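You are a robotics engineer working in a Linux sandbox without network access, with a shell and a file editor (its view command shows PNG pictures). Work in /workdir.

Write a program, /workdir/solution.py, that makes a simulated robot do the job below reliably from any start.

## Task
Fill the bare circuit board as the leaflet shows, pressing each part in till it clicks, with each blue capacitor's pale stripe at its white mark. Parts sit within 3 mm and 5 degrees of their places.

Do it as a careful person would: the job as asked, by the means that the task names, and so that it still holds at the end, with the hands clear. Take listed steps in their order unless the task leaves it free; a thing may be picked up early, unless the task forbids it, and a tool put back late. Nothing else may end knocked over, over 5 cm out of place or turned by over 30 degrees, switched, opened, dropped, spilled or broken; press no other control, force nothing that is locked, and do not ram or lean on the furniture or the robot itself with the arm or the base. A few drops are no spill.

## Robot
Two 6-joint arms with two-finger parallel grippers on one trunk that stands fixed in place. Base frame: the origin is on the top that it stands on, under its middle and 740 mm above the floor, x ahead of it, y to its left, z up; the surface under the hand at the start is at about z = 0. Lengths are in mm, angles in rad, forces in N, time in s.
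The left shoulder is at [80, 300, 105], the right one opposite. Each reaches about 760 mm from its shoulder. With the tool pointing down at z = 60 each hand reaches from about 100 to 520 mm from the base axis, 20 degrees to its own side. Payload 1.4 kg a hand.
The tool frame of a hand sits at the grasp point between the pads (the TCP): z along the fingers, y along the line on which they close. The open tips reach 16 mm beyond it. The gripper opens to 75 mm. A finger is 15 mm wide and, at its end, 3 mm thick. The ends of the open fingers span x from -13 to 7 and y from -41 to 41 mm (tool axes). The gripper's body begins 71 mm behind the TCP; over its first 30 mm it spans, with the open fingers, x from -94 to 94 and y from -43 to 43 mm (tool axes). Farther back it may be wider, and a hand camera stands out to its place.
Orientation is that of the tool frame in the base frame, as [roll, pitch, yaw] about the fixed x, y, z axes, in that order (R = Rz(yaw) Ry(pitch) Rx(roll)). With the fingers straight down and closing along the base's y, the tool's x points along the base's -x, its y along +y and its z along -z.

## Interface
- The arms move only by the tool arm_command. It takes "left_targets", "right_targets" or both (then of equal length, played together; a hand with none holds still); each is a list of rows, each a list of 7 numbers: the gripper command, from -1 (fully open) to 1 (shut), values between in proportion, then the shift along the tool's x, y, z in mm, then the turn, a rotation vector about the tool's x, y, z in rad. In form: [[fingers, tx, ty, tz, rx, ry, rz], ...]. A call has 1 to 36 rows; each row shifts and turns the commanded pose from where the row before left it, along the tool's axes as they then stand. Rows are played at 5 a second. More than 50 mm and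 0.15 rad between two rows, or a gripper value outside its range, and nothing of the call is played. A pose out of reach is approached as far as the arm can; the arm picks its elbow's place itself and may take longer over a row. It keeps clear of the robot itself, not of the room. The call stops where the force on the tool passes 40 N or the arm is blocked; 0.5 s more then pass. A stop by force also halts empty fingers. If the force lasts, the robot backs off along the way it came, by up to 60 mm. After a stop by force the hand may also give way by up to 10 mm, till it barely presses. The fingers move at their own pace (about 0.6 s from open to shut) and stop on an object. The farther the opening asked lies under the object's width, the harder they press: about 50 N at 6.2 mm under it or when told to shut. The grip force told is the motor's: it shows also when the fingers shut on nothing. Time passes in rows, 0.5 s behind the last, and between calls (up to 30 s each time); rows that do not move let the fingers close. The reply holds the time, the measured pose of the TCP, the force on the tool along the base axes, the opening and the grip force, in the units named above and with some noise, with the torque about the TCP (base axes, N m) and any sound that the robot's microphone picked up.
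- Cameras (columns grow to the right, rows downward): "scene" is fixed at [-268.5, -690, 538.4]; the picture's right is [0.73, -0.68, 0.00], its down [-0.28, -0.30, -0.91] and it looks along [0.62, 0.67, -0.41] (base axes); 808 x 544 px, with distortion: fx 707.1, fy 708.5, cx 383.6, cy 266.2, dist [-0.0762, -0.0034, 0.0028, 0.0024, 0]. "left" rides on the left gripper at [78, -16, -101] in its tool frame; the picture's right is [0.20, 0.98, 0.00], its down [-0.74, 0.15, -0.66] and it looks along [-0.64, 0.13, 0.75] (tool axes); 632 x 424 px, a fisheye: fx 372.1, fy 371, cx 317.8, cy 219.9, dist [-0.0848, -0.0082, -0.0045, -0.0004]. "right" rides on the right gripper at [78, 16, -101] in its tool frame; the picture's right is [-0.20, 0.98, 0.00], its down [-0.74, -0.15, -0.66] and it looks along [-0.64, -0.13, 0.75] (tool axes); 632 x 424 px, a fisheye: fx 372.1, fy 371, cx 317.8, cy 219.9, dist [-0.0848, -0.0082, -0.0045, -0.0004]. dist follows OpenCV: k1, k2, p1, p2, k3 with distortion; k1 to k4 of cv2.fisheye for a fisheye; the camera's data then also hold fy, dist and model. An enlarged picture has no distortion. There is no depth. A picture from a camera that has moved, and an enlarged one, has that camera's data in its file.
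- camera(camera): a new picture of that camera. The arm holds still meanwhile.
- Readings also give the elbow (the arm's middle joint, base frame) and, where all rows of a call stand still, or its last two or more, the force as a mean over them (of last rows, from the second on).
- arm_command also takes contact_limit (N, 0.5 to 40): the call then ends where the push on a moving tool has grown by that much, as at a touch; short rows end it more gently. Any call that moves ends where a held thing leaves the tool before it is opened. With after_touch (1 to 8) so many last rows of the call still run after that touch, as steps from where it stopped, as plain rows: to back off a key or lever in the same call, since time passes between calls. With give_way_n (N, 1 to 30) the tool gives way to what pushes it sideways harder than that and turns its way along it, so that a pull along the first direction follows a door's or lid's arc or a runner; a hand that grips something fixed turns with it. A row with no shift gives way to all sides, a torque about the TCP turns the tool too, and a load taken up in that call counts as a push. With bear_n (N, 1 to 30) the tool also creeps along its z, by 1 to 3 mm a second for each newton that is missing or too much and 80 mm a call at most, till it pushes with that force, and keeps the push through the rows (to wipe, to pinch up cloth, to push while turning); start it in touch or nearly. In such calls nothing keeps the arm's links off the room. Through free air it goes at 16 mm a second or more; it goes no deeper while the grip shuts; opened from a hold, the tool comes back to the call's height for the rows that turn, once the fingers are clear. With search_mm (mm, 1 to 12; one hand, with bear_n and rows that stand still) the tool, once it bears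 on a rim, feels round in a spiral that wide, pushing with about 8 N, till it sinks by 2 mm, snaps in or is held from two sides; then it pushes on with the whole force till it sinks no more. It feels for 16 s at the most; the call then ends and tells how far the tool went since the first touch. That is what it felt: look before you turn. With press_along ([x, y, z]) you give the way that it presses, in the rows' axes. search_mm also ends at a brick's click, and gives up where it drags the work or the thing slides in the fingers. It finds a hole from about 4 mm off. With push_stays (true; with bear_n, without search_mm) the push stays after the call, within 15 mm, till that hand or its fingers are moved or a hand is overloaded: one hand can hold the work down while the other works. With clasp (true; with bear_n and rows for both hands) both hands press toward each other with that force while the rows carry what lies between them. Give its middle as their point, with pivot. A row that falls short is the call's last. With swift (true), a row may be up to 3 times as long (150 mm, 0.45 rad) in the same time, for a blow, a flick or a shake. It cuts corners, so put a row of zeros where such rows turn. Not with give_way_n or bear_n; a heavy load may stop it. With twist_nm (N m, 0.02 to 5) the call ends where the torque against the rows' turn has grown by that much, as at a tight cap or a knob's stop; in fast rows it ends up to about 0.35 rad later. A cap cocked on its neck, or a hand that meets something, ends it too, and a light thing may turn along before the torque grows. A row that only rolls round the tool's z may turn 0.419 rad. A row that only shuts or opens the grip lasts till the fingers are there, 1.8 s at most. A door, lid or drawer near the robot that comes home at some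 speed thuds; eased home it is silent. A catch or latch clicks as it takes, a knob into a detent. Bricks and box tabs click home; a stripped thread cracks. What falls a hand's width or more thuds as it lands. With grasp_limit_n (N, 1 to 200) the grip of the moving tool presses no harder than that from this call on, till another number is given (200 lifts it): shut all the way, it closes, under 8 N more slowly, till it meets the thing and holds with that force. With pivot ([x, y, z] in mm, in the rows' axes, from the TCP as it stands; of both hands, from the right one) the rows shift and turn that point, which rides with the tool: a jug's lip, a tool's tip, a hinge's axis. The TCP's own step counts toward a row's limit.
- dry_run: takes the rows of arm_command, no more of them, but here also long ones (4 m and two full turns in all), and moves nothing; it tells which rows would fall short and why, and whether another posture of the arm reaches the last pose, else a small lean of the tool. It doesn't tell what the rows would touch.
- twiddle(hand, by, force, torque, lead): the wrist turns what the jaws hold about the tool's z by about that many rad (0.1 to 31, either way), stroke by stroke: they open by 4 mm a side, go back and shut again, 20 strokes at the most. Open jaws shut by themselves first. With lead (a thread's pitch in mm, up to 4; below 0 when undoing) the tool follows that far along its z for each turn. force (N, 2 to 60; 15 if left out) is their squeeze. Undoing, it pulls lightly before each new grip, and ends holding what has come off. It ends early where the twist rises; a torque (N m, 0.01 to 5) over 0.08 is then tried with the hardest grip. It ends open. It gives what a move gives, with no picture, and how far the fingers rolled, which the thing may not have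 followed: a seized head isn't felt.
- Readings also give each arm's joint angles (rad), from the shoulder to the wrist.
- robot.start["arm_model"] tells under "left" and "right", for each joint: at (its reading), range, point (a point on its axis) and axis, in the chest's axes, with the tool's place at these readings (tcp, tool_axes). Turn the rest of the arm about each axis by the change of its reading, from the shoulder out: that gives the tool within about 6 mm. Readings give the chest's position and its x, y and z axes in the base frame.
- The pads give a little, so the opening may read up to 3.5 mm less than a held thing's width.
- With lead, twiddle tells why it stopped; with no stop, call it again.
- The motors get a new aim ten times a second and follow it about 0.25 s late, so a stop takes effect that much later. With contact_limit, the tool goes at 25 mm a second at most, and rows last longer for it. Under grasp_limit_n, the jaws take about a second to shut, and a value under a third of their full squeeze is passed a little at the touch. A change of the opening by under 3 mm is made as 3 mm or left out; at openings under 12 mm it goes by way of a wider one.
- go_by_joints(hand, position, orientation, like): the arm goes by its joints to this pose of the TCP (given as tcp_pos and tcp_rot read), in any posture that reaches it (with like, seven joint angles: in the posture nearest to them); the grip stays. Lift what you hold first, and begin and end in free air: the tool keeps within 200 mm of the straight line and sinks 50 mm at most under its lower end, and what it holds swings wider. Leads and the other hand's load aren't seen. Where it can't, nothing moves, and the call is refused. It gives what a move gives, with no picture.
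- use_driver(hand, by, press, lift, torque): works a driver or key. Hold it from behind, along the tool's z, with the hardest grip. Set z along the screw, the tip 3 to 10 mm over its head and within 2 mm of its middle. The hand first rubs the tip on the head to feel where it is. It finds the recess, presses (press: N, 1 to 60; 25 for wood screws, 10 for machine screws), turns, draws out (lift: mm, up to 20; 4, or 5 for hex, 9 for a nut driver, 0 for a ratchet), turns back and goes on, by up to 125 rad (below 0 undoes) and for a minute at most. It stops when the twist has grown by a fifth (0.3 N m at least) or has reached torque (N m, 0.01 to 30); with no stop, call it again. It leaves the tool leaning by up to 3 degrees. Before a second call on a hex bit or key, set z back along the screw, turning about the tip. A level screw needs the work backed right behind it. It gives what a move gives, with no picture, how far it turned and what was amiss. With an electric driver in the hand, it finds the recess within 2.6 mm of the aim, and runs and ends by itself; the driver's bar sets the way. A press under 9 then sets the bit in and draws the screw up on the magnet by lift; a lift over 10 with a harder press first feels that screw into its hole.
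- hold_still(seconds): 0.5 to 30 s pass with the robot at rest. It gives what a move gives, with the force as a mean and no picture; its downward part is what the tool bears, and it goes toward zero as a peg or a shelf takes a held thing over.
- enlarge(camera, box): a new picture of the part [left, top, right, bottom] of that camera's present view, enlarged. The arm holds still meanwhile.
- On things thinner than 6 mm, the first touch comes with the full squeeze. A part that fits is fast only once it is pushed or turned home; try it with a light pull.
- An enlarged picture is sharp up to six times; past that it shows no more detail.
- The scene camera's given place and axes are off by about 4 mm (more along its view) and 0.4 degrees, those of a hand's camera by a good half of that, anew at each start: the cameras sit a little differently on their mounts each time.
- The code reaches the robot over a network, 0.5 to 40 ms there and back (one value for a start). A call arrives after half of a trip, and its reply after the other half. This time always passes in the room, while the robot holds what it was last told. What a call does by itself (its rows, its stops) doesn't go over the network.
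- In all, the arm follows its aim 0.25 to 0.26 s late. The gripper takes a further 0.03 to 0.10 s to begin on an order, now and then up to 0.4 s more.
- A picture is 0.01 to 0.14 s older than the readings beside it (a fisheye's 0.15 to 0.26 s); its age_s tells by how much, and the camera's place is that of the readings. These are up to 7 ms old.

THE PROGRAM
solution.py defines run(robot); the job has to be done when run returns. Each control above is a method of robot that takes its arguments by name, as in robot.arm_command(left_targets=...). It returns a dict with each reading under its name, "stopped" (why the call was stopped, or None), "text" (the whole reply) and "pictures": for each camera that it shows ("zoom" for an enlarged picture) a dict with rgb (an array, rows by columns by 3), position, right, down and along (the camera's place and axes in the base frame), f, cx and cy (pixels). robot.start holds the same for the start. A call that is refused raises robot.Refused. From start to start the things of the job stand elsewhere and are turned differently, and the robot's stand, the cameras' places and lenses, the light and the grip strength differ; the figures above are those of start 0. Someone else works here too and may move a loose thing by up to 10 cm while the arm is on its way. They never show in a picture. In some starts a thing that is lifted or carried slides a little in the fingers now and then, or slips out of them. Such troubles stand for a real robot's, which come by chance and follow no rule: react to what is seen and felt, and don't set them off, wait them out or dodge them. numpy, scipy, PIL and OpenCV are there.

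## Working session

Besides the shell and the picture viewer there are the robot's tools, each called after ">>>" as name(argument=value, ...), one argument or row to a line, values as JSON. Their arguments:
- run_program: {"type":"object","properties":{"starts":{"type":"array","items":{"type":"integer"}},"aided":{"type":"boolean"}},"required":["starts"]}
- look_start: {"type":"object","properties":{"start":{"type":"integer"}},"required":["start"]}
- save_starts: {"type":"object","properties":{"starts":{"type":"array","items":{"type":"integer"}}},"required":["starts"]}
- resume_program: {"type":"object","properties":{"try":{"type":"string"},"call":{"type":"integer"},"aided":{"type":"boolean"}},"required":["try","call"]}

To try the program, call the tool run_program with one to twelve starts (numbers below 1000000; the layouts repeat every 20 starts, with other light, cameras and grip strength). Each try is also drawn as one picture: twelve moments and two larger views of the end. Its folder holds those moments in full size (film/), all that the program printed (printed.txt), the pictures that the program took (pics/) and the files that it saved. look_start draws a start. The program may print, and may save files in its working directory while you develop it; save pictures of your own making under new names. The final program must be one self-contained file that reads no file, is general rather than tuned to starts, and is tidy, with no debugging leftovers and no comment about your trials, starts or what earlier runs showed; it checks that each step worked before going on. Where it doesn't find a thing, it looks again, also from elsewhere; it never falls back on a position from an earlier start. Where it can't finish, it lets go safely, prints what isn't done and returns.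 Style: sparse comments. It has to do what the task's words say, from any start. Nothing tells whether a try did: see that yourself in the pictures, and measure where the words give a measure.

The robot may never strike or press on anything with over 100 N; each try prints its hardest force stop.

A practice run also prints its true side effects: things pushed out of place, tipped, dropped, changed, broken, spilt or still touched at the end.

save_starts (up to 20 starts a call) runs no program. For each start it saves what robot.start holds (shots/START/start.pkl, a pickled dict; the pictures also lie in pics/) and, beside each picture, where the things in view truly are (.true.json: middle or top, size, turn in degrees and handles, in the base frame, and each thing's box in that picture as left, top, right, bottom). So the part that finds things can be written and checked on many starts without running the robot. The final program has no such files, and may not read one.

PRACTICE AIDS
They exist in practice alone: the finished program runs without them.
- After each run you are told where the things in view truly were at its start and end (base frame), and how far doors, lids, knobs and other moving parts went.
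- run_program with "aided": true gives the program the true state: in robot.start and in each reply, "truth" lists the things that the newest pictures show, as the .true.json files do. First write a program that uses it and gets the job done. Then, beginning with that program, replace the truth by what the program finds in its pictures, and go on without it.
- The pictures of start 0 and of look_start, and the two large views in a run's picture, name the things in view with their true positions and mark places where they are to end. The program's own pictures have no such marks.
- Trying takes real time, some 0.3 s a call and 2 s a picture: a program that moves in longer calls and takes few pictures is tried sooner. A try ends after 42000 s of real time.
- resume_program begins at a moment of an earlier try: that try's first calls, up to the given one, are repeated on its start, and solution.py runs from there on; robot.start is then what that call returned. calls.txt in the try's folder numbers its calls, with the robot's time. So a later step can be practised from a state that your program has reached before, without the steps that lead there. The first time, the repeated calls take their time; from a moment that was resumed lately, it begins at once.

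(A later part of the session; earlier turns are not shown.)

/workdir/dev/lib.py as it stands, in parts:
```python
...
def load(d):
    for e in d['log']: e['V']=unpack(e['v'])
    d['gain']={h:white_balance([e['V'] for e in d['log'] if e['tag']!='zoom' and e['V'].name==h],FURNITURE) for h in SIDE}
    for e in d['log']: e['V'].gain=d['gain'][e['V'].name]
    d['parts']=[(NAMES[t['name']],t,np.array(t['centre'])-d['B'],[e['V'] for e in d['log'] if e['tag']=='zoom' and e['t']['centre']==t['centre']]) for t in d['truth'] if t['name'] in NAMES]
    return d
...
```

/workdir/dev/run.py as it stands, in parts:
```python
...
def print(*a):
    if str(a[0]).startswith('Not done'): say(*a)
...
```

>>> run_program(
  starts=[104,108,110,111],
  aided=true,
)

```text
start 104: the program ran to its end; ended at 2083 s after 1121 calls; force stops 0; side effects: none; picture: runs/035_start104/film.png
truly, at the start (base frame, mm): cartridge fuse middle [289.0, -92.0, 20.0], turned 139.0 degrees; white header middle [251.0, 86.0, 20.0], turned 0.0 degrees; film capacitor middle [440.0, 170.0, 21.0], turned -13.0 degrees; film capacitor middle [353.0, -257.0, 21.0], turned -19.0 degrees; power relay middle [545.0, 250.0, 28.0], turned -159.0 degrees; cement resistor middle [517.0, 29.0, 20.0], turned -124.0 degrees; cement resistor middle [534.0, 295.0, 5.0], turned -77.0 degrees; finned rectifier middle [201.0, -300.0, 16.0], turned -134.0 degrees; ring choke middle [485.0, -153.0, 28.0], turned -72.0 degrees; electrolytic capacitor middle [535.0, 199.0, 31.0], turned -83.0 degrees; electrolytic capacitor middle [486.0, 111.0, 30.0], turned -99.0 degrees; electrolytic capacitor middle [523.0, -93.0, 31.0], turned -64.0 degrees; electrolytic capacitor middle [470.0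, -217.0, 30.0], turned 144.0 degrees; bare board middle [403.0, -20.0, 38.0], turned -90.0 degrees; board kit pallet middle [493.0, -20.0, 20.0], turned -90.0 degrees; leaflet middle [664.0, -20.0, 148.0], turned -90.0 degrees
truly, at the end (base frame, mm): cartridge fuse middle [357.0, -32.0, 42.0], turned -90.0 degrees; white header middle [358.0, 58.0, 37.0], turned 90.0 degrees; film capacitor middle [399.0, -38.0, 41.0], turned -90.0 degrees; film capacitor middle [399.0, 2.0, 41.0], turned 90.0 degrees; power relay middle [400.0, 48.0, 41.0], turned -90.0 degrees; cement resistor middle [357.0, 6.0, 43.0], turned -90.0 degrees; cement resistor middle [357.0, 30.0, 43.0], turned -90.0 degrees; finned rectifier middle [359.0, -76.0, 47.0], turned -89.0 degrees; ring choke middle [399.0, -84.0, 49.0], turned 90.0 degrees; electrolytic capacitor middle [444.0, -41.0, 56.0], turned -90.0 degrees; electrolytic capacitor middle [444.0, 1.0, 56.0], turned -90.0 degrees; electrolytic capacitor middle [445.0, -83.0, 56.0], turned -90.0 degrees; electrolytic capacitor middle [444.0, 43.0, 56.0], turned -90.0 degrees; bare board middle [403.0, -20.0, 38.0], turned -90.0 degrees; board kit pallet middle [493.0, -20.0, 20.0], turned -90.0 degrees; leaflet middle [664.0, -20.0, 148.0], turned -90.0 degrees
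14 seated 1121 calls 319 s cpu

start 108: the program ran to its end; ended at 1142 s after 488 calls; force stops 0; side effects: none; picture: runs/035_start108/film.png
truly, at the start (base frame, mm): cartridge fuse middle [546.0, -221.0, 20.0], turned -33.0 degrees; red header middle [198.0, 16.0, 5.0], turned 26.0 degrees; film capacitor middle [429.0, 227.0, 21.0], turned -171.0 degrees; film capacitor middle [362.0, -254.0, 21.0], turned 6.0 degrees; power relay middle [193.0, 215.0, 14.0], turned 78.0 degrees; cement resistor middle [193.0, 126.0, 5.0], turned 1.0 degrees; cement resistor middle [522.0, 125.0, 20.0], turned -4.0 degrees; finned rectifier middle [395.0, -286.0, 14.0], turned 10.0 degrees; ring choke middle [472.0, -285.0, 17.0], turned -47.0 degrees; electrolytic capacitor middle [543.0, 281.0, 31.0], turned 28.0 degrees; electrolytic capacitor middle [488.0, 190.0, 45.0], turned -90.0 degrees; electrolytic capacitor middle [502.0, -168.0, 30.0], turned -63.0 degrees; electrolytic capacitor middle [528.0, -299.0, 15.0], turned -102.0 degrees; bare board middle [403.0, 30.0, 38.0], turned -90.0 degrees; board kit pallet middle [493.0, 30.0, 20.0], turned -90.0 degrees; leaflet middle [664.0, 30.0, 148.0], turned -90.0 degrees
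truly, at the end (base frame, mm): cartridge fuse middle [357.0, 18.0, 42.0], turned 90.0 degrees; red header middle [357.0, -54.0, 37.0], turned 90.0 degrees; film capacitor middle [429.0, 227.0, 21.0], turned -171.0 degrees; film capacitor middle [362.0, -254.0, 21.0], turned 6.0 degrees; power relay middle [193.0, 215.0, 14.0], turned 78.0 degrees; cement resistor middle [193.0, 126.0, 5.0], turned 1.0 degrees; cement resistor middle [522.0, 125.0, 20.0], turned -4.0 degrees; finned rectifier middle [395.0, -286.0, 14.0], turned 10.0 degrees; ring choke middle [472.0, -285.0, 17.0], turned -47.0 degrees; electrolytic capacitor middle [543.0, 281.0, 31.0], turned 28.0 degrees; electrolytic capacitor middle [488.0, 190.0, 45.0], turned -90.0 degrees; electrolytic capacitor middle [502.0, -168.0, 30.0], turned -63.0 degrees; electrolytic capacitor middle [528.0, -299.0, 15.0], turned -102.0 degrees; bare board middle [403.0, 30.0, 38.0], turned -90.0 degrees; board kit pallet middle [493.0, 30.0, 20.0], turned -90.0 degrees; leaflet middle [664.0, 30.0, 148.0], turned -90.0 degrees
2 seated 488 calls 217 s cpu

start 110: the program ran to its end; ended at 2348 s after 1331 calls; force stops 0; side effects: none; picture: runs/035_start110/film.png
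truly, at the start (base frame, mm): cartridge fuse middle [543.0, -364.0, 20.0], turned -180.0 degrees; white header middle [438.0, 81.0, 20.0], turned -33.0 degrees; red header middle [231.0, -310.0, 20.0], turned -69.0 degrees; film capacitor middle [431.0, 148.0, 21.0], turned -167.0 degrees; film capacitor middle [359.0, -275.0, 21.0], turned 42.0 degrees; power relay middle [280.0, 210.0, 28.0], turned -175.0 degrees; cement resistor middle [197.0, -121.0, 5.0], turned 148.0 degrees; finned rectifier middle [302.0, -95.0, 23.0], turned 80.0 degrees; ring choke middle [163.0, -11.0, 10.0], turned -67.0 degrees; electrolytic capacitor middle [530.0, 205.0, 31.0], turned 115.0 degrees; electrolytic capacitor middle [524.0, 132.0, 31.0], turned 64.0 degrees; electrolytic capacitor middle [523.0, -140.0, 31.0], turned 113.0 degrees; electrolytic capacitor middle [449.0, -277.0, 31.0], turned 25.0 degrees; bare board middle [403.0, -70.0, 38.0], turned -90.0 degrees; board kit pallet middle [493.0, -70.0, 20.0], turned -90.0 degrees; leaflet middle [664.0, -70.0, 148.0], turned -90.0 degrees
truly, at the end (base frame, mm): cartridge fuse middle [357.0, -82.0, 42.0], turned -90.0 degrees; red header middle [357.0, -154.0, 37.0], turned -90.0 degrees; film capacitor middle [399.0, -88.0, 41.0], turned 90.0 degrees; film capacitor middle [399.0, -48.0, 41.0], turned -90.0 degrees; power relay middle [399.0, -2.0, 41.0], turned -90.0 degrees; cement resistor middle [357.0, -20.0, 43.0], turned 90.0 degrees; cement resistor middle [357.0, -44.0, 43.0], turned 90.0 degrees; finned rectifier middle [358.0, -126.0, 47.0], turned -90.0 degrees; ring choke middle [399.0, -134.0, 49.0], turned 91.0 degrees; electrolytic capacitor middle [443.0, -49.0, 56.0], turned -90.0 degrees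; electrolytic capacitor middle [444.0, -133.0, 56.0], turned -90.0 degrees; electrolytic capacitor middle [443.0, -92.0, 56.0], turned -90.0 degrees; electrolytic capacitor middle [444.0, -7.0, 56.0], turned -90.0 degrees; bare board middle [403.0, -70.0, 38.0], turned -90.0 degrees; board kit pallet middle [493.0, -70.0, 20.0], turned -90.0 degrees; leaflet middle [664.0, -70.0, 148.0], turned -90.0 degrees
14 seated 1331 calls 361 s cpu

start 111: the program ran to its end; ended at 2168 s after 1125 calls; force stops 0; side effects: none; picture: runs/035_start111/film.png
truly, at the start (base frame, mm): cartridge fuse middle [276.0, -26.0, 20.0], turned -137.0 degrees; white header middle [258.0, 49.0, 20.0], turned -54.0 degrees; red header middle [571.0, -292.0, 20.0], turned -170.0 degrees; film capacitor middle [333.0, 161.0, 21.0], turned 17.0 degrees; film capacitor middle [390.0, -303.0, 21.0], turned -170.0 degrees; power relay middle [407.0, 188.0, 29.0], turned 135.0 degrees; cement resistor middle [454.0, 255.0, 20.0], turned -34.0 degrees; cement resistor middle [298.0, 57.0, 20.0], turned -90.0 degrees; finned rectifier middle [346.0, -207.0, 23.0], turned 70.0 degrees; ring choke middle [229.0, -296.0, 25.0], turned -170.0 degrees; electrolytic capacitor middle [554.0, 157.0, 30.0], turned -2.0 degrees; electrolytic capacitor middle [447.0, 132.0, 31.0], turned 75.0 degrees; electrolytic capacitor middle [441.0, -251.0, 31.0], turned -21.0 degrees; electrolytic capacitor middle [518.0, -298.0, 31.0], turned 153.0 degrees; bare board middle [403.0, -20.0, 38.0], turned -90.0 degrees; board kit pallet middle [493.0, -20.0, 20.0], turned -90.0 degrees
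truly, at the end (base frame, mm): cartridge fuse middle [357.0, -32.0, 42.0], turned -90.0 degrees; white header middle [357.0, 58.0, 37.0], turned -90.0 degrees; red header middle [357.0, -104.0, 37.0], turned -90.0 degrees; film capacitor middle [399.0, -37.0, 41.0], turned 90.0 degrees; film capacitor middle [399.0, 2.0, 41.0], turned 90.0 degrees; power relay middle [399.0, 48.0, 41.0], turned -90.0 degrees; cement resistor middle [357.0, 30.0, 43.0], turned 90.0 degrees; cement resistor middle [357.0, 6.0, 43.0], turned -90.0 degrees; finned rectifier middle [358.0, -76.0, 47.0], turned -89.0 degrees; ring choke middle [399.0, -84.0, 49.0], turned -90.0 degrees; electrolytic capacitor middle [444.0, -83.0, 56.0], turned -90.0 degrees; electrolytic capacitor middle [443.0, -41.0, 56.0], turned -90.0 degrees; electrolytic capacitor middle [445.0, 43.0, 56.0], turned -90.0 degrees; electrolytic capacitor middle [444.0, 1.0, 56.0], turned -90.0 degrees; bare board middle [403.0, -20.0, 38.0], turned -90.0 degrees; board kit pallet middle [493.0, -20.0, 20.0], turned -90.0 degrees
14 seated 1125 calls 351 s cpu
```

```bash
cd /workdir; python dev/sum.py 035
```

```text
035_start104
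  181 fuse: pick inse.. snap3
  213 red header: pick hand inse.. snap4
  255 white header: pick hand inse..s. snap4
  313 film capacitor: pick hand inse..p3.5 snap4
  357 film capacitor: pick hand inse.s. snap4
  414 relay: pick inse.. [442 the relay has shifted in the fingers] hand [451 the relay has shifted in the fingers] inse.. [466 the relay has shifted in the fingers] set_ put_ pick inse.. snap4
  509 resistor: pick put_ pick hand inse..p4.8 snap4
  578 resistor: pick put_ pick hand inse..p3.3 snap3
  652 rectifier: NOPLAN pick put_ pick hand inse.. snap4
  730 choke: pick hand inse.. snap4
  774 capacitor: pick hand inse..p3.3 snap4
  823 capacitor: pick hand inse.. snap4
  867 capacitor: pick hand inse..s.s.^^.s. snap4
  963 capacitor: pick hand inse.s.s.^^.s.s.^^.s.p5.6s. snap7
035_start108
  209 fuse: pick put_ pick inse.. snap3
  264 red header: pick hand inse..s. snap4
   find NOPLAN NOPLAN NOPLAN [416 there is no way to handle the white header] NOPLAN NOPLAN NOPLAN [418 there is no way to handle the white header] NOPLAN NOPLAN NOPLAN [420 there is no way to handle the white header] NOPLAN NOPLAN NOPLAN [422 there is no way to handle the white header] NOPLAN NOPLAN NOPLAN [424 there is no way to handle the white header] NOPLAN NOPLAN NOPLAN [426 there is no way to handle the white header] NOPLAN NOPLAN NOPLAN [428 there is no way to handle the white header] NOPLAN NOPLAN NOPLAN [430 there is no way to handle the white header] NOPLAN NOPLAN NOPLAN [432 there is no way to handle the white header] NOPLAN NOPLAN NOPLAN [434 there is no way to handle the white header] NOPLAN NOPLAN NOPLAN [436 there is no way to handle the white header] NOPLAN NOPLAN NOPLAN [438 there is no way to handle the white header] NOPLAN NOPLAN NOPLAN [440 there is no way to handle the white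 header] NOPLAN NOPLAN NOPLAN [442 there is no way to handle the white header] NOPLAN NOPLAN NOPLAN [444 there is no way to handle the white header] set_ [446 there is no way to set the white header aside] set_ [448 there is no way to set the white header aside] set_ [450 there is no way to set the white header aside] set_ [452 there is no way to set the white header aside] set_ [454 there is no way to set the white header aside] set_ [456 there is no way to set the white header aside] set_ [458 there is no way to set the white header aside] set_ [460 there is no way to set the white header aside] set_ [462 there is no way to set the white header aside] set_ [464 there is no way to set the white header aside] set_ [466 there is no way to set the white header aside] set_ [468 there is no way to set the white header aside] set_ [470 there is no way to set the white header aside] set_ [472 there is no way to set the white header aside] set_ [474 there is no way to set the white header aside] set_ [476 there is no way to set the white header aside] set_ [478 there is no way to set the white header aside] set_ [480 there is no way to set the white header aside] set_ [482 there is no way to set the white header aside] set_ [484 there is no way to set the white header aside] set_ [486 there is no way to set the white header aside] set_ [488 there is no way to set the white header aside]
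035_start110
  195 fuse: pick inse.. snap5
  229 red header: pick put_ pick hand [263 the red header has shifted in the fingers] hand inse.. snap4
  303 white header: pick hand inse.. snap4
  347 film capacitor: pick hand inse..s. snap5
  403 film capacitor: pick hand inse..s.s.^^.^^.p4.6 snap5
  509 relay: pick inse..p4.3 snap4
  537 resistor: pick hand inse..p4.5 snap4
  583 resistor: pick put_ pick hand inse....p4.8 snap4
  660 rectifier: pick hand inse.. snap4
  707 choke: pick hand [722 the left arm stopped: stopped in row 24 (left hand): the held thing le] find2 pick hand inse..s. snap4
  796 capacitor: pick hand inse..p3.4 snap4
  847 capacitor: pick hand inse..s.s.^^.s.s.^^s.s.s.^^s. snap4
  1070 capacitor: pick hand inse..p3.6 snap4
  1127 capacitor: pick [1150 the right hand did not get hold of the capacitor] find2 pick hand inse..s.s.^^..s.s.^^s. snap4
035_start111
  191 fuse: pick inse.. snap3
  220 red header: NOPLAN pick hand put_ pick hand inse.. snap4
  309 white header: pick hand inse.. snap3
  353 film capacitor: pick hand inse...s.s.^^s.s. snap5
  474 film capacitor: pick hand inse..s.s.^^.. snap4
  566 relay: pick put_ pick inse.. snap5
  619 resistor: pick hand inse..p4.6 snap4
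  665 resistor: pick hand inse..p4.5 snap4
  715 rectifier: pick [718 the rectifier is not where it was] find2 pick [734 the rectifier is not where it was] find2 pick [750 the rectifier is not where it was] find2 pick [766 the rectifier is not where it was] find2 pick hand inse.. snap4
  824 choke: pick hand inse.. snap3
  867 capacitor: pick hand inse.s. snap4
  923 capacitor: pick hand inse..p4. snap4
  977 capacitor: pick hand inse..p4.2 snap4
  1024 capacitor: pick hand hand hand inse..p4. snap4
```

```bash
cd /workdir; cp -r src dev/src_035
grep -n "inspect\|find" runs/035_start108/trace.txt | cut -c1-130 | head -40; sed -n '40,80p' dev/lib.py | cut -c1-220
```

```text
3:97  inspect #0 [ 105. -193.   31.] capacitor q1.04 lead226 n3
4:103  inspect #1 [ 129. -328.   16.] capacitor q0.94 lead114 n3
5:109  inspect #2 [ -42. -286.   24.] film capacitor q1.02 lead56 n3
6:115  inspect #3 [  66. -322.   11.] choke q0.84 lead563 n3
7:121  inspect #4 [  -6. -316.   12.] rectifier q0.84 lead188 n3
8:127  inspect #5 [ 132. -244.   23.] fuse q0.86 lead389 n3
9:134  inspect #6 [141. 254.  31.] capacitor q0.92 lead340 n3
10:140  inspect #7 [ 99. 164.  31.] capacitor q0.77 lead393 n3
11:146  inspect #8 [ 27. 200.  24.] film capacitor q1.00 lead89 n3
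12:152  inspect #9 [-204.  -16.    6.] red header q1.10 lead95 n3
13:158  inspect #10 [-210.  185.   12.] relay q0.89 lead87 n3
14:164  inspect #11 [120.  92.  21.] resistor q0.89 lead65 n3
15:170  inspect #12 [-210.   98.    6.] resistor q1.05 lead54 n3
16:176  inspect #13 [165. 272.  21.] rectifier q0.06 lead31 n3
17:182  inspect #14 [-228.  188.    6.] white header q-0.24 lead4 n3
18:189  inspect #15 [  93. -178.   21.] white header q-0.29 lead2 n3
19:196  inspect #16 [78. 92. 21.] white header q0.21 lead5 n3
20:202  inspect #17 [102. 239.  21.] white header q-0.26 lead3 n3
21:209  inspect #18 [ 114. -208.   21.] rectifier q0.05 lead16 n3
92:317  find t=708
93:377  inspect #37 [162. 269.  21.] rectifier q0.05 lead5 n5
94:384  inspect #38 [  99. -178.   21.] rectifier q-0.08 lead1 n3
95:390  inspect #39 [ 105. -217.   21.] rectifier q0.23 lead9 n3
96:397  inspect #40 [81. 92. 21.] rectifier q-0.09 lead0 n3
97:404  inspect #41 [  -3. -178.   21.] white header q-0.08 lead4 n3
98:416  inspect #42 [21. 20. 40.] white header q0.86 lead24 n5
    d['parts']=[(NAMES[t['name']],t,np.array(t['centre'])-d['B'],[e['V'] for e in d['log'] if e['tag']=='zoom' and e['t']['centre']==t['centre']]) for t in d['truth'] if t['name'] in NAMES]
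    return d
BY={k.name:k for k in KINDS}
class FakeRobot:
    def __init__(s,n=0): s.start=pickle.load(open(f'/workdir/shots/{n}/start.pkl','rb'))
def restore(f,n=0):
    d=pickle.load(open(f,'rb')); c=Cell(FakeRobot(n))
    for a in c.arms: vars(a).update(d['arms'][a.name]); a.q=a.aim=a.home; a.opening=a.width=0; a.palm,a.palm_balls=palm(a.mount)
    c.loose=[Part(BY[k],resting(BY[k],T,FURNITURE)) for k,T,q in d['loose']]; c.surveyed=True
    d['B']=np.array([t for t in d['truth'] if t['name']=='bare board'][0]['centre'][:2]+[0])
    return c,d
def checkpoint(run,call=None):
    src=open('/workdir/dev/run.py').read(); exec(src[src.index('def shared'):src.index('class Counted')],globals()); import io as _io; globals()['io']=_io
    CK=pickle.load(open(glob.glob(f'/workdir/runs/{run}*')[0]+'/ck.pkl','rb'))
    return list(CK) if call is None else load_job(CK[call],FakeRobot(0))
```

View /workdir/runs/035_start108/film.png

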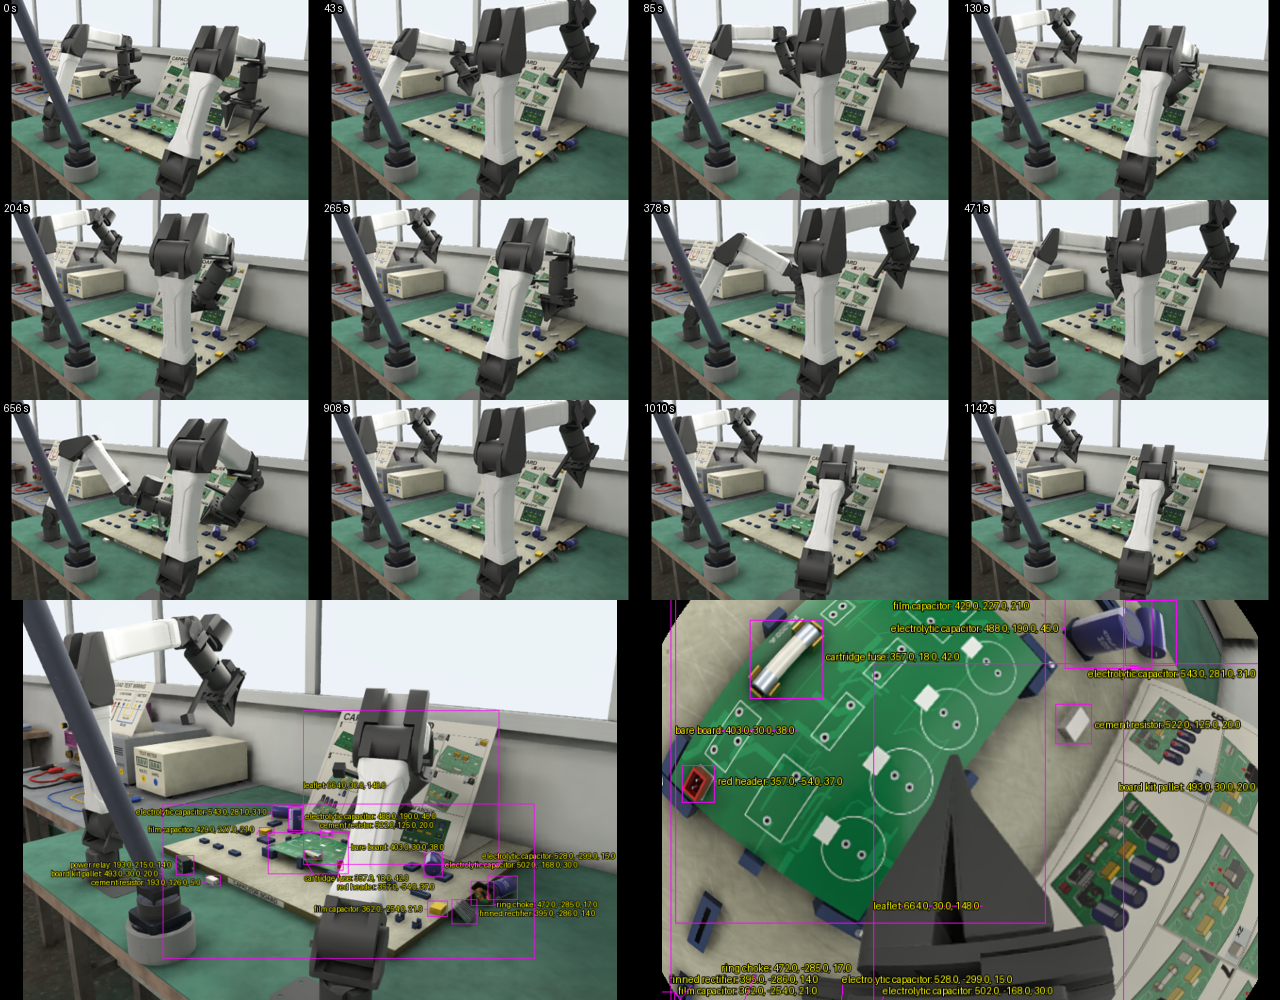

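```bash
cd /workdir; ls shots | tr '\n' ' '; python - <<'E'
import json,glob
for n in range(20):
    T={}
    for f in glob.glob(f'shots/{n}/**/*.true.json',recursive=True):
        d=json.load(open(f)); d=d if isinstance(d,list) else d.get('things',d)
        for t in d:
            if 'centre' in t: T[(t['name'],tuple(t['centre']))]=t
    B=[c for (k,c) in T if k=='bare board']
    names=[k for k,c in T]
    want={'cartridge fuse':1,'white header':1,'red header':1,'film capacitor':2,'power relay':1,'cement resistor':2,'finned rectifier':1,'ring choke':1,'electrolytic capacitor':4}
    print(n,B,[k for k,v in want.items() if names.count(k)<v],[(c) for k,c in T if k=='white header'])
E
grep -l "white header" runs/*start8/printed.txt runs/*start28/printed.txt 2>/dev/null | head -3; sed -n '234,290p' src/d_parts.py
```

```text
0 1 10 11 12 13 14 15 16 17 18 19 2 3 4 5 6 7 8 9 0 [(353.0, -70.0, 38.0)] [] [(179.0, 164.0, 20.0)]
1 [(353.0, -70.0, 38.0)] [] [(237.0, 112.0, 20.0)]
2 [(403.0, -120.0, 38.0)] [] [(468.0, 193.0, 10.0)]
3 [(403.0, -20.0, 38.0)] [] [(405.0, 199.0, 22.0)]
4 [(403.0, -20.0, 38.0)] [] [(251.0, 86.0, 20.0)]
5 [(353.0, -120.0, 38.0)] [] [(192.0, 131.0, 20.0)]
6 [(353.0, 30.0, 38.0)] [] [(446.0, 118.0, 20.0)]
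7 [(403.0, -20.0, 38.0)] [] [(348.0, -179.0, 20.0)]
8 [(403.0, 30.0, 38.0)] ['white header'] []
9 [(403.0, 30.0, 38.0)] [] [(337.0, 301.0, 20.0)]
10 [(403.0, -70.0, 38.0)] [] [(438.0, 81.0, 20.0)]
11 [(403.0, -20.0, 38.0)] [] [(258.0, 49.0, 20.0)]
12 [(403.0, -20.0, 38.0)] [] [(286.0, -34.0, 20.0)]
13 [(353.0, -70.0, 38.0)] [] [(428.0, 244.0, 10.0)]
14 [(403.0, -20.0, 38.0)] [] [(421.0, 243.0, 20.0)]
15 [(403.0, -70.0, 38.0)] [] [(346.0, 79.0, 20.0)]
16 [(403.0, -20.0, 38.0)] [] [(241.0, 29.0, 20.0)]
17 [(403.0, 80.0, 38.0)] [] [(224.0, -47.0, 20.0)]
18 [(403.0, -70.0, 38.0)] ['red header'] [(308.0, -143.0, 20.0)]
19 [(403.0, -20.0, 38.0)] [] [(357.0, -176.0, 20.0)]
    rivals = [Fit(kind, turned[i], clues, scene, False, 2, (turned[i], spread / 9)) for i in np.argsort(scores)[::-1][:2]]
    return max([best, *rivals], key=lambda fit: fit.merit + 25 * (fit is best))


def recognise(kind, clues, scene, point):
    """The best fit of a kind near a point; its lead is over the best different pose."""
    turns = (turn(Z, np.arange(5) * np.pi / 10)[:, None] @ CUBE).reshape(-1, 4, 4)
    size = kind.size.max()
    start = evolve(kind, clues, pose(position=point) @ turns @ pose(position=-kind.middle), [(12, 0, 5, 8, size / 5, .1)])[0]
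    seeds = pose(position=apply(start, kind.middle)) @ turns @ pose(position=-kind.middle)
    poses = evolve(kind, clues, np.concatenate([start[None], seeds]),
                   [(60, 0, 4, 5, size / 14, .2), (20, 0, 6, 8, 1.5, .15), (8, 1, 8, 12, .7, .08)])
    fits = []
    for T in poses:
        if len(fits) < 3 and not any(same_pose(kind, T, fit.T, 1.5, .15) for fit in fits):
            fits.append(Fit(kind, T, clues, scene))
    first = max(fits, key=lambda fit: fit.merit)
    for other in look_alikes(kind):
        if not any(same_pose(kind, first.T @ other, fit.T, 1, .1) for fit in fits):
            fits.append(Fit(kind, first.T @ other, clues, scene))
    best = max(fits, key=lambda fit: fit.merit)
    best.lead = min([best.merit - fit.merit for fit in fits if not same_pose(kind, fit.T, best.T, 4, .6)], default=np.inf)
    return best


# The paints that give a thing away, the kinds that it may then be, and its rough radius.
SIGNS = [(('blue', 'stripe'), [CAPACITOR], 16), (('yellow',), [FILM], 9), (('red',), [RED], 6), (('coil',), [CHOKE], 11),
         (('black',), [RELAY, CHOKE, RECTIFIER], 12), (('metal',), [RECTIFIER, FUSE, RELAY], 8),
         (('white', 'metal'), [WHITE, RESISTOR, FUSE, RECTIFIER], 6)]


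def strangers(views, scene, area):
    """Places where the views agree on a part's paint that the scene doesn't explain: strength, point and sign."""
    xs, ys = (np.arange(area[:, k].min() - 10, area[:, k].max() + 11, 3) for k in (X, Y))
    ground = grid(xs, ys, [200.])
    ground[:, Z] = np.maximum(PALLET_TOP * (PALLET.solids[0].distance(ground * (1, 1, 0) + 5 * UP) < 3),
                              BOARD_TOP * (np.abs(ground[:, :2]) < (66, 96)).all(1))
    total, count = np.zeros((2, len(SIGNS), len(ground)))
    for view in views:
        odds, depth, known = paint_odds(view, scene, 2)
        for k, (paints, _, radius) in enumerate(SIGNS):
            local = apply(inv(view.T), ground + radius * UP)
            pixels, distance = view.project_local(local), norm(local)
            near = np.flatnonzero(view.holds(pixels, 2) & (distance < 480))
            cells = (pixels[near, ::-1] - .5)[None] / 2
            shown = (sample(np.float32(known), cells)[0] > .9) & (sample(depth, cells)[0] > distance[near] - radius)
            weight = shown * np.minimum(300 / distance[near], 1) ** 2
            total[k, near] += weight * sample(np.float32(np.maximum(np.max([odds[p] for p in paints], 0), 0)), cells)[0]
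            count[k, near] += weight
    found = []
    for sign, sums, counts in zip(SIGNS, total, count):
        heat = blur((sums / (counts + .3)).reshape(len(xs), len(ys)), sign[2] / 3 * .6)
        peaks = np.flatnonzero((heat == ndimage.maximum_filter(heat, sign[2] * 2 // 3 + 1)) & (heat > .1))
        found += [(heat.flat[k], ground[k] + sign[2] * UP, sign) for k in peaks]
    return sorted(found, key=lambda item: -item[0])
```

```bash
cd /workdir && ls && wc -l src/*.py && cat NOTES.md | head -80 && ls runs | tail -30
```

```text
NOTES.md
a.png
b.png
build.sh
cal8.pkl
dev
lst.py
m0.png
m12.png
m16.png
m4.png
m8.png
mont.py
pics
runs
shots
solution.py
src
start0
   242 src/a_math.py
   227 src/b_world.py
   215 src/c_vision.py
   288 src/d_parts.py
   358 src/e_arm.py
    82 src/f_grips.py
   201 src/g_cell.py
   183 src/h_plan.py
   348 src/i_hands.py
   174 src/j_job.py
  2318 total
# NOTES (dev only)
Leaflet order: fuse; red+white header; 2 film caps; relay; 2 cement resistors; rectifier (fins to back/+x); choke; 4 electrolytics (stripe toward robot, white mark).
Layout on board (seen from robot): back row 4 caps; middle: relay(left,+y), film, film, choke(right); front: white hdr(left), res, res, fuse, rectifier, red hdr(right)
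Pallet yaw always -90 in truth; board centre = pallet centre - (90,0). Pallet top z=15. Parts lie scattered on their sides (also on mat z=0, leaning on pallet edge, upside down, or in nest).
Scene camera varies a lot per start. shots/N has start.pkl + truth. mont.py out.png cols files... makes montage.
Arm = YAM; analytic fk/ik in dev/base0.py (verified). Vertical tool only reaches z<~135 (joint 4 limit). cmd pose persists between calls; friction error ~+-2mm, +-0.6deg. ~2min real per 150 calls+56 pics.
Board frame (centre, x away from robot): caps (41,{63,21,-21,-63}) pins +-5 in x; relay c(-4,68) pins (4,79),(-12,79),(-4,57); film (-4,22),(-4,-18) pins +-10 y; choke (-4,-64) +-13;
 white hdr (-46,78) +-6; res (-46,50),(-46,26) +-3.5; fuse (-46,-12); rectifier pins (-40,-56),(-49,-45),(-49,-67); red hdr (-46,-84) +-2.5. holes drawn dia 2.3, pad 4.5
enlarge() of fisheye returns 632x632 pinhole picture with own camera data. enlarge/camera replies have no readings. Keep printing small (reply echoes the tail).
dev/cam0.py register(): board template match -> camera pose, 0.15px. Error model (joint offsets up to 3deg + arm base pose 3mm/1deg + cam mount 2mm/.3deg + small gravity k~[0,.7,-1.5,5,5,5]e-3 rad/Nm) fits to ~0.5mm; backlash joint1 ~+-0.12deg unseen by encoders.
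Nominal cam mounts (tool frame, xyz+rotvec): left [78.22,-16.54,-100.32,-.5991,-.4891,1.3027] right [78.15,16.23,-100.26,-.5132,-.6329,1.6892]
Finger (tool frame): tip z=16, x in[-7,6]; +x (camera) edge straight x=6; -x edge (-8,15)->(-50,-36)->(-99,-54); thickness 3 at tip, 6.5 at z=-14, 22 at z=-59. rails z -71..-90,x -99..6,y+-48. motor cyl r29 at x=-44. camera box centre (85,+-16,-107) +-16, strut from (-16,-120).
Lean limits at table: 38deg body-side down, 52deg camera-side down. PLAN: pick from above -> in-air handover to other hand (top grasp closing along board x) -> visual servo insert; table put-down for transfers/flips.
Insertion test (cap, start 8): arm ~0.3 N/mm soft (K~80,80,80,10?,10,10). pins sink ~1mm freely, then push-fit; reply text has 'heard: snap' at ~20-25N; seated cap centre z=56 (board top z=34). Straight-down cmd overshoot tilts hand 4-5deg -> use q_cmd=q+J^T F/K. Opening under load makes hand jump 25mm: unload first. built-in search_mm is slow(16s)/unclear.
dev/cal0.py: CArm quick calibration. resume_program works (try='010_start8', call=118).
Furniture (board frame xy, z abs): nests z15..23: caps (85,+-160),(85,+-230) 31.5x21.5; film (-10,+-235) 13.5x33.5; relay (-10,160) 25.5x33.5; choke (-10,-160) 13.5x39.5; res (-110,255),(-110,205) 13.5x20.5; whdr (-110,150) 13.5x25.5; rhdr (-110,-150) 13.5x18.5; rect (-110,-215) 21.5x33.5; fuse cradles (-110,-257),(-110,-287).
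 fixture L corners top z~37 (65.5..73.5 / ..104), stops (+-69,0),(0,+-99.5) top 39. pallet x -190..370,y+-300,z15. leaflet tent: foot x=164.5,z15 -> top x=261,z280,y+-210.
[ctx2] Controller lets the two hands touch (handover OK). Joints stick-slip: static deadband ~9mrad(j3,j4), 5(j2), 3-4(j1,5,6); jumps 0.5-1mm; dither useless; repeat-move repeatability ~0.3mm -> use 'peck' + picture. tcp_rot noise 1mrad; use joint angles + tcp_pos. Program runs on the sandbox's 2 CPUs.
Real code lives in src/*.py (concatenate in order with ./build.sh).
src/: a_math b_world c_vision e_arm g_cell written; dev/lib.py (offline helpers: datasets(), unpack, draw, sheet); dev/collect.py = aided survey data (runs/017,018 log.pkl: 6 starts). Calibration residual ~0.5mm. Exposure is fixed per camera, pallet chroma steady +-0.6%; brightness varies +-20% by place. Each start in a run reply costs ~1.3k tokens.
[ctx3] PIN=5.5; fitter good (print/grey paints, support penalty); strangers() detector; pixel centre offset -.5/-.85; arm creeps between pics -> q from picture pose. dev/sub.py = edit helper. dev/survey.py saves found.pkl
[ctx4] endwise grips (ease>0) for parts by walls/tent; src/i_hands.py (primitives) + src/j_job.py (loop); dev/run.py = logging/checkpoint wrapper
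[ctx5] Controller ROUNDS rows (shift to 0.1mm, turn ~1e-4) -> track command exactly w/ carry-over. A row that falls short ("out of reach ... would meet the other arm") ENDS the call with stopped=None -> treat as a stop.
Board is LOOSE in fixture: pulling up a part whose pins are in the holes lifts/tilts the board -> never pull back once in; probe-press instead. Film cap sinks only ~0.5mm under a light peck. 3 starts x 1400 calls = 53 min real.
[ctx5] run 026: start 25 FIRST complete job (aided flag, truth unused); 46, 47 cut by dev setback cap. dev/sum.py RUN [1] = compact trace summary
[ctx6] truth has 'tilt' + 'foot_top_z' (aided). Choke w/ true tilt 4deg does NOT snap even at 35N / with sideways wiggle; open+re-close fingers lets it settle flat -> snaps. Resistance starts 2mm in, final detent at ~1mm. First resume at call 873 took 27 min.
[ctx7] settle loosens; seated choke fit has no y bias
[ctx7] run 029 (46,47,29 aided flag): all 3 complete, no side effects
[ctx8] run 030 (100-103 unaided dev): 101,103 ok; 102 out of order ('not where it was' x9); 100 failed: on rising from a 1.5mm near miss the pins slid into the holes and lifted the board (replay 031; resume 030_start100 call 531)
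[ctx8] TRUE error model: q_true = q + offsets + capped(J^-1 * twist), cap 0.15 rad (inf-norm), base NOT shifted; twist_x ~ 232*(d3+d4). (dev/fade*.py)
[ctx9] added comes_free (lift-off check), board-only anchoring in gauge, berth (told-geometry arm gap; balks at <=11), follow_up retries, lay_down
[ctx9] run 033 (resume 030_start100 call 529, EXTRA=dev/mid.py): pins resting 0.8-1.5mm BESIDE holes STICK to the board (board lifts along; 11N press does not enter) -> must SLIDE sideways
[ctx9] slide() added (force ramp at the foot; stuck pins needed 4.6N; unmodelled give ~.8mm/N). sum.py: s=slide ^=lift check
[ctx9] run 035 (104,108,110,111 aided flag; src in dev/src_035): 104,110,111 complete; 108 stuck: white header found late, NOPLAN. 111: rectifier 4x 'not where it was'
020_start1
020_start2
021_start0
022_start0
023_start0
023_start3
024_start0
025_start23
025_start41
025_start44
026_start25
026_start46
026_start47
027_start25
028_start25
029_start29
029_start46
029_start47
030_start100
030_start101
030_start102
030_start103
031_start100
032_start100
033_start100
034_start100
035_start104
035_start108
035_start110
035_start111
```

```bash
cd /workdir && cat src/g_cell.py
```

```text
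# ---------------------------------------------------------------- finding the parts

SEARCH_AREA = grid(np.arange(-290., 251, 20), np.arange(-420., 421, 20), [12.])
GOOD_FIT = .5


class Part:
    def __init__(self, kind, T):
        self.kind, self.T = kind, T
        self.grip = self.hold = self.place = self.fast = None

    @property
    def middle(self):
        return apply(self.T, self.kind.middle)


class Cell:
    """What is known of the work place, and the looking that it comes from."""

    def __init__(self, robot):
        self.robot = robot
        self.arms = [Arm(robot, name) for name in SIDE]
        self.arms[0].other, self.arms[1].other = self.arms[::-1]
        self.loose, self.seated, self.mishaps = [], [], []
        self.surveyed = False

    def things(self, without=None):
        return FURNITURE + [(part.kind.body, part.T) for part in self.loose + self.seated if part is not without]

    def fixed(self, arm):
        return [(ROOM, arm.stand @ inv(arm.foot))]

    def obstacles(self, arm, without=None):
        unseen = [] if self.surveyed else [(Body([box(1400, 1400, (0, 75), 'other')]), np.eye(4))]
        return self.things(without) + self.fixed(arm) + unseen + arm.other.bodies() + arm.other.carried()

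    def park(self, arm):
        if not arm.parked:
            arm.travel(arm.home, self.obstacles(arm))

    def visit(self, arm, choices, margin=25.):
        """Go to the first of these joint positions that has room and a free way; returns its index."""
        scene = self.obstacles(arm)
        for at in range(0, min(len(choices), 400), 20):
            for index in at + np.flatnonzero(arm.gap(choices[at:at + 20], scene, margin) >= margin)[:2]:
                if path := arm.route(choices[index], scene):
                    arm.travel(choices[index], scene, path)
                    return index
        return None

    def anchor(self, view, unsure=False, furniture=LANDMARKS, least=.3):
        """Anchor a view on the furniture and the seated parts, if need be from farther off."""
        scene = self.things() + [item for arm in self.arms for item in arm.carried()]
        landmarks, reaches = furniture + [(part.kind.bulk, part.T) for part in self.seated], (4, 3, 3, 2, 1.2, .8, .6)
        agreed = None if unsure else anchor(view, scene, landmarks, reaches, least)
        return agreed or anchor(view, scene, landmarks, (5, 5) + reaches, .3 if unsure else .36, search=True)

    def sight(self, arm, point=None, radius=None, unsure=False):
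        """Take a picture, anchor it on the furniture, and add it to the arm's calibration."""
        view = arm.look(point, radius)
        agreed = self.anchor(view, unsure)
        if agreed and agreed[1] > 150:
            arm.learn(view, agreed[0])
        return view

    def calibrate(self, arm):
        """Look at the board from different postures till the arm's errors are known."""
        centre, views = BOARD_TOP * UP, []
        for attempt in range(24):
            found = len(arm.sightings)
            if found:
                qs, cameras = arm.outlooks(centre, (190, 310), (42, 85))
                slopes = arm.camera_slopes(qs[:250])[1] * np.repeat([1, 250], 3)[:, None]
                order = np.argsort(-np.einsum('nij,jk,nik->n', slopes, arm.doubt, slopes) * (1 if found > 1 else -1))
            else:
                qs, cameras = arm.outlooks(centre + RANDOM.normal(0, 15 * attempt, 3) * (1, 1, 0), (290, 340), (55, 85))
                order = np.argsort(arm.tool_at(qs)[:, X, 3] - arm.tool_at(qs)[:, Z, 3])
            if self.visit(arm, qs[order], 28 if found > 2 else 40) is None:
                continue
            views.append(arm.look())
            information = locate_board(views[-1], 40 if found > 1 else 200)
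            if information is not None:
                arm.learn(views[-1], information)
            if len(arm.sightings) == 8:
                break
        else:
            raise Setback(f'the {arm.name} hand did not find the board')
        guesses, arm.sightings = [arm.tool_at(view.q) @ arm.lens() for view in views], []
        for view, guess in zip(views, guesses):
            view.T = guess
            information = locate_board(view, 10)
            if information is not None:
                arm.learn(view, information)
        if not arm.other.sightings:
            arm.other.base = arm.stand @ inv(arm.foot) @ arm.other.foot
        return views

    def covered(self, arm, cameras, points):
        """Which of the points each camera pose shows well, clear of the hand's own fingers."""
        local = apply(inv(cameras), points)
        pixels = arm.wide.project_local(local)
        steep = (cameras[:, None, Z, 3] - points[:, Z]) > .6 * norm(local)
        fingertip = arm.wide.project_local(apply(inv(arm.lens()), TIP * UP))
        clear = pixels[..., 1] < fingertip[1] - 25 + .55 * np.maximum(np.abs(pixels[..., 0] - fingertip[0]) - 15 - 1.4 * arm.width, 0)
        return arm.wide.holds(pixels, 15) & clear & steep & (norm(local) < 380)

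    def scan(self, arm, points, times=2):
        """Wide pictures that between them show the points so many times."""
        qs, cameras = arm.outlooks(points, (200, 320), (50, 88), 3000)
        keep = arm.gap(qs, self.obstacles(arm), 25) >= 25
        qs, shown = qs[keep], self.covered(arm, cameras[keep], points)
        wanted, views = times * shown.any(0).astype(float), []
        while len(qs) and (shown @ wanted).max() > min(12, .1 * len(points)):
            order = np.argsort(-(shown @ wanted))
            index = self.visit(arm, qs[order])
            if index is None:
                break
            views.append(self.sight(arm))
            wanted = np.maximum(wanted - shown[order[index]], 0)
            keep = norm(arm.tool_at(qs)[:, :3, 3] - arm.tool[:3, 3]) > 40
            qs, shown = qs[keep], shown[keep]
        return views

    def close_up(self, arm, point, radius, before, without=None):
        """An enlarged picture of a place, from a direction unlike those of the views before."""
        qs, cameras = arm.outlooks(point, (175, 290), (38, 75), 6000)
        if not len(qs):
            return None
        offsets = cameras[:, :3, 3] - point
        alike = np.max([unit(offsets) @ unit(view.eye - point) for view in before] + [0 * qs[:, 0]], 0)
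        order = np.argsort(3 * alike + .25 * np.abs(qs - arm.q).max(1) + norm(offsets) / 400)[:1500]
        order = order[arm.gap(qs[order], self.obstacles(arm), 20) >= 20]
        blockers = [(body, np.eye(4)) for body in (TENT, BOARD, FIXTURE)] + self.things(without)[len(FURNITURE):]
        order = [i for i in order[:90] if in_sight(blockers, cameras[i, :3, 3], point[None], 12)[0]
                 and in_sight(arm.bodies(qs[i])[:2], cameras[i, :3, 3], point[None])[0]]
        if self.visit(arm, qs[order], 20) is None:
            return None
        return self.sight(arm, point, radius)

    def inspect(self, point, kinds, radius, without=None):
        """Look at a place from several sides; returns the best fit of these kinds and the views."""
        scene, views, fit = self.things(without), [], None
        arms = sorted(self.arms, key=lambda arm: abs(norm(arm.stand[:2, 3] - point[:2]) - 340) + 80 * arm.parked)
        for count in (3, 4, 5):
            while arms and len(views) < count:
                self.park(arms[0].other)
                view = self.close_up(arms[0], point, radius, views, without)
                if view is None:
                    arms.pop(0)
                else:
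                    views.append(view)
            if len(views) < (count if fit else 1):
                break
            clues = [Clues(view, scene, point) for view in views]
            fit, *others = sorted((recognise(kind, clues, scene, point) for kind in kinds), key=lambda fit: -fit.merit)
            fit.lead = min([fit.lead] + [fit.merit - other.merit for other in others])
            if fit.quality < GOOD_FIT - .2 or fit.quality > GOOD_FIT + .1 and fit.lead > 30:
                break
            point, arms = apply(fit.T, fit.kind.middle), arms[::-1]
        return fit, views

    def missing(self):
        found = [part.kind for part in self.loose + self.seated + [arm.load for arm in self.arms if arm.load]]
        return [kind for kind in KINDS for _ in range(sum(k is kind for k, _, _ in LEAFLET) - found.count(kind))]

    def within_reach(self, points):
        x, y, _ = apply(self.arms[0].foot @ inv(self.arms[0].stand), points).T
        return (x > 108) & (np.abs(y) < 560)

    def search(self, views, area):
        """Inspect what these views show and the scene doesn't explain, the clearest first, till no part is missing."""
        tried = []
        for least in (.4, .22):
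            if not self.missing():
                break
            found = [item for item in strangers(views, self.things(), area) if item[0] > least and self.within_reach(item[1])][:40]
            if least > .3:
                found.sort(key=lambda item: (item[1][Y] > -40, SIGNS.index(item[2]), -item[0]))
            for _, point, (_, kinds, radius) in found:
                known = self.things()[len(FURNITURE):]
                if (set(kinds) & set(self.missing()) and clearance(known, point[None]) > 3
                        and not any(set(kinds) <= set(same) and norm(point - place) < 20 for place, same in tried)
                        and len(tried) < 6):
                    fit, _ = self.inspect(point, kinds, 2.2 * radius + 26)
                    if fit and fit.quality > GOOD_FIT + .2 * (fit.lead < 15):
                        self.loose.append(Part(fit.kind, resting(fit.kind, fit.T, self.things())))
                    else:
                        tried.append((point, kinds))

    def survey(self):
        views = []
        for arm in self.arms:
            own = self.calibrate(arm)
            own += self.scan(arm, SEARCH_AREA[(SEARCH_AREA[:, Y] * arm.side > -30) & self.within_reach(SEARCH_AREA)])
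            arm.gain[:] = white_balance(own, FURNITURE)
            self.park(arm)
            views += own
        self.search(views, SEARCH_AREA)
        self.surveyed = True
```

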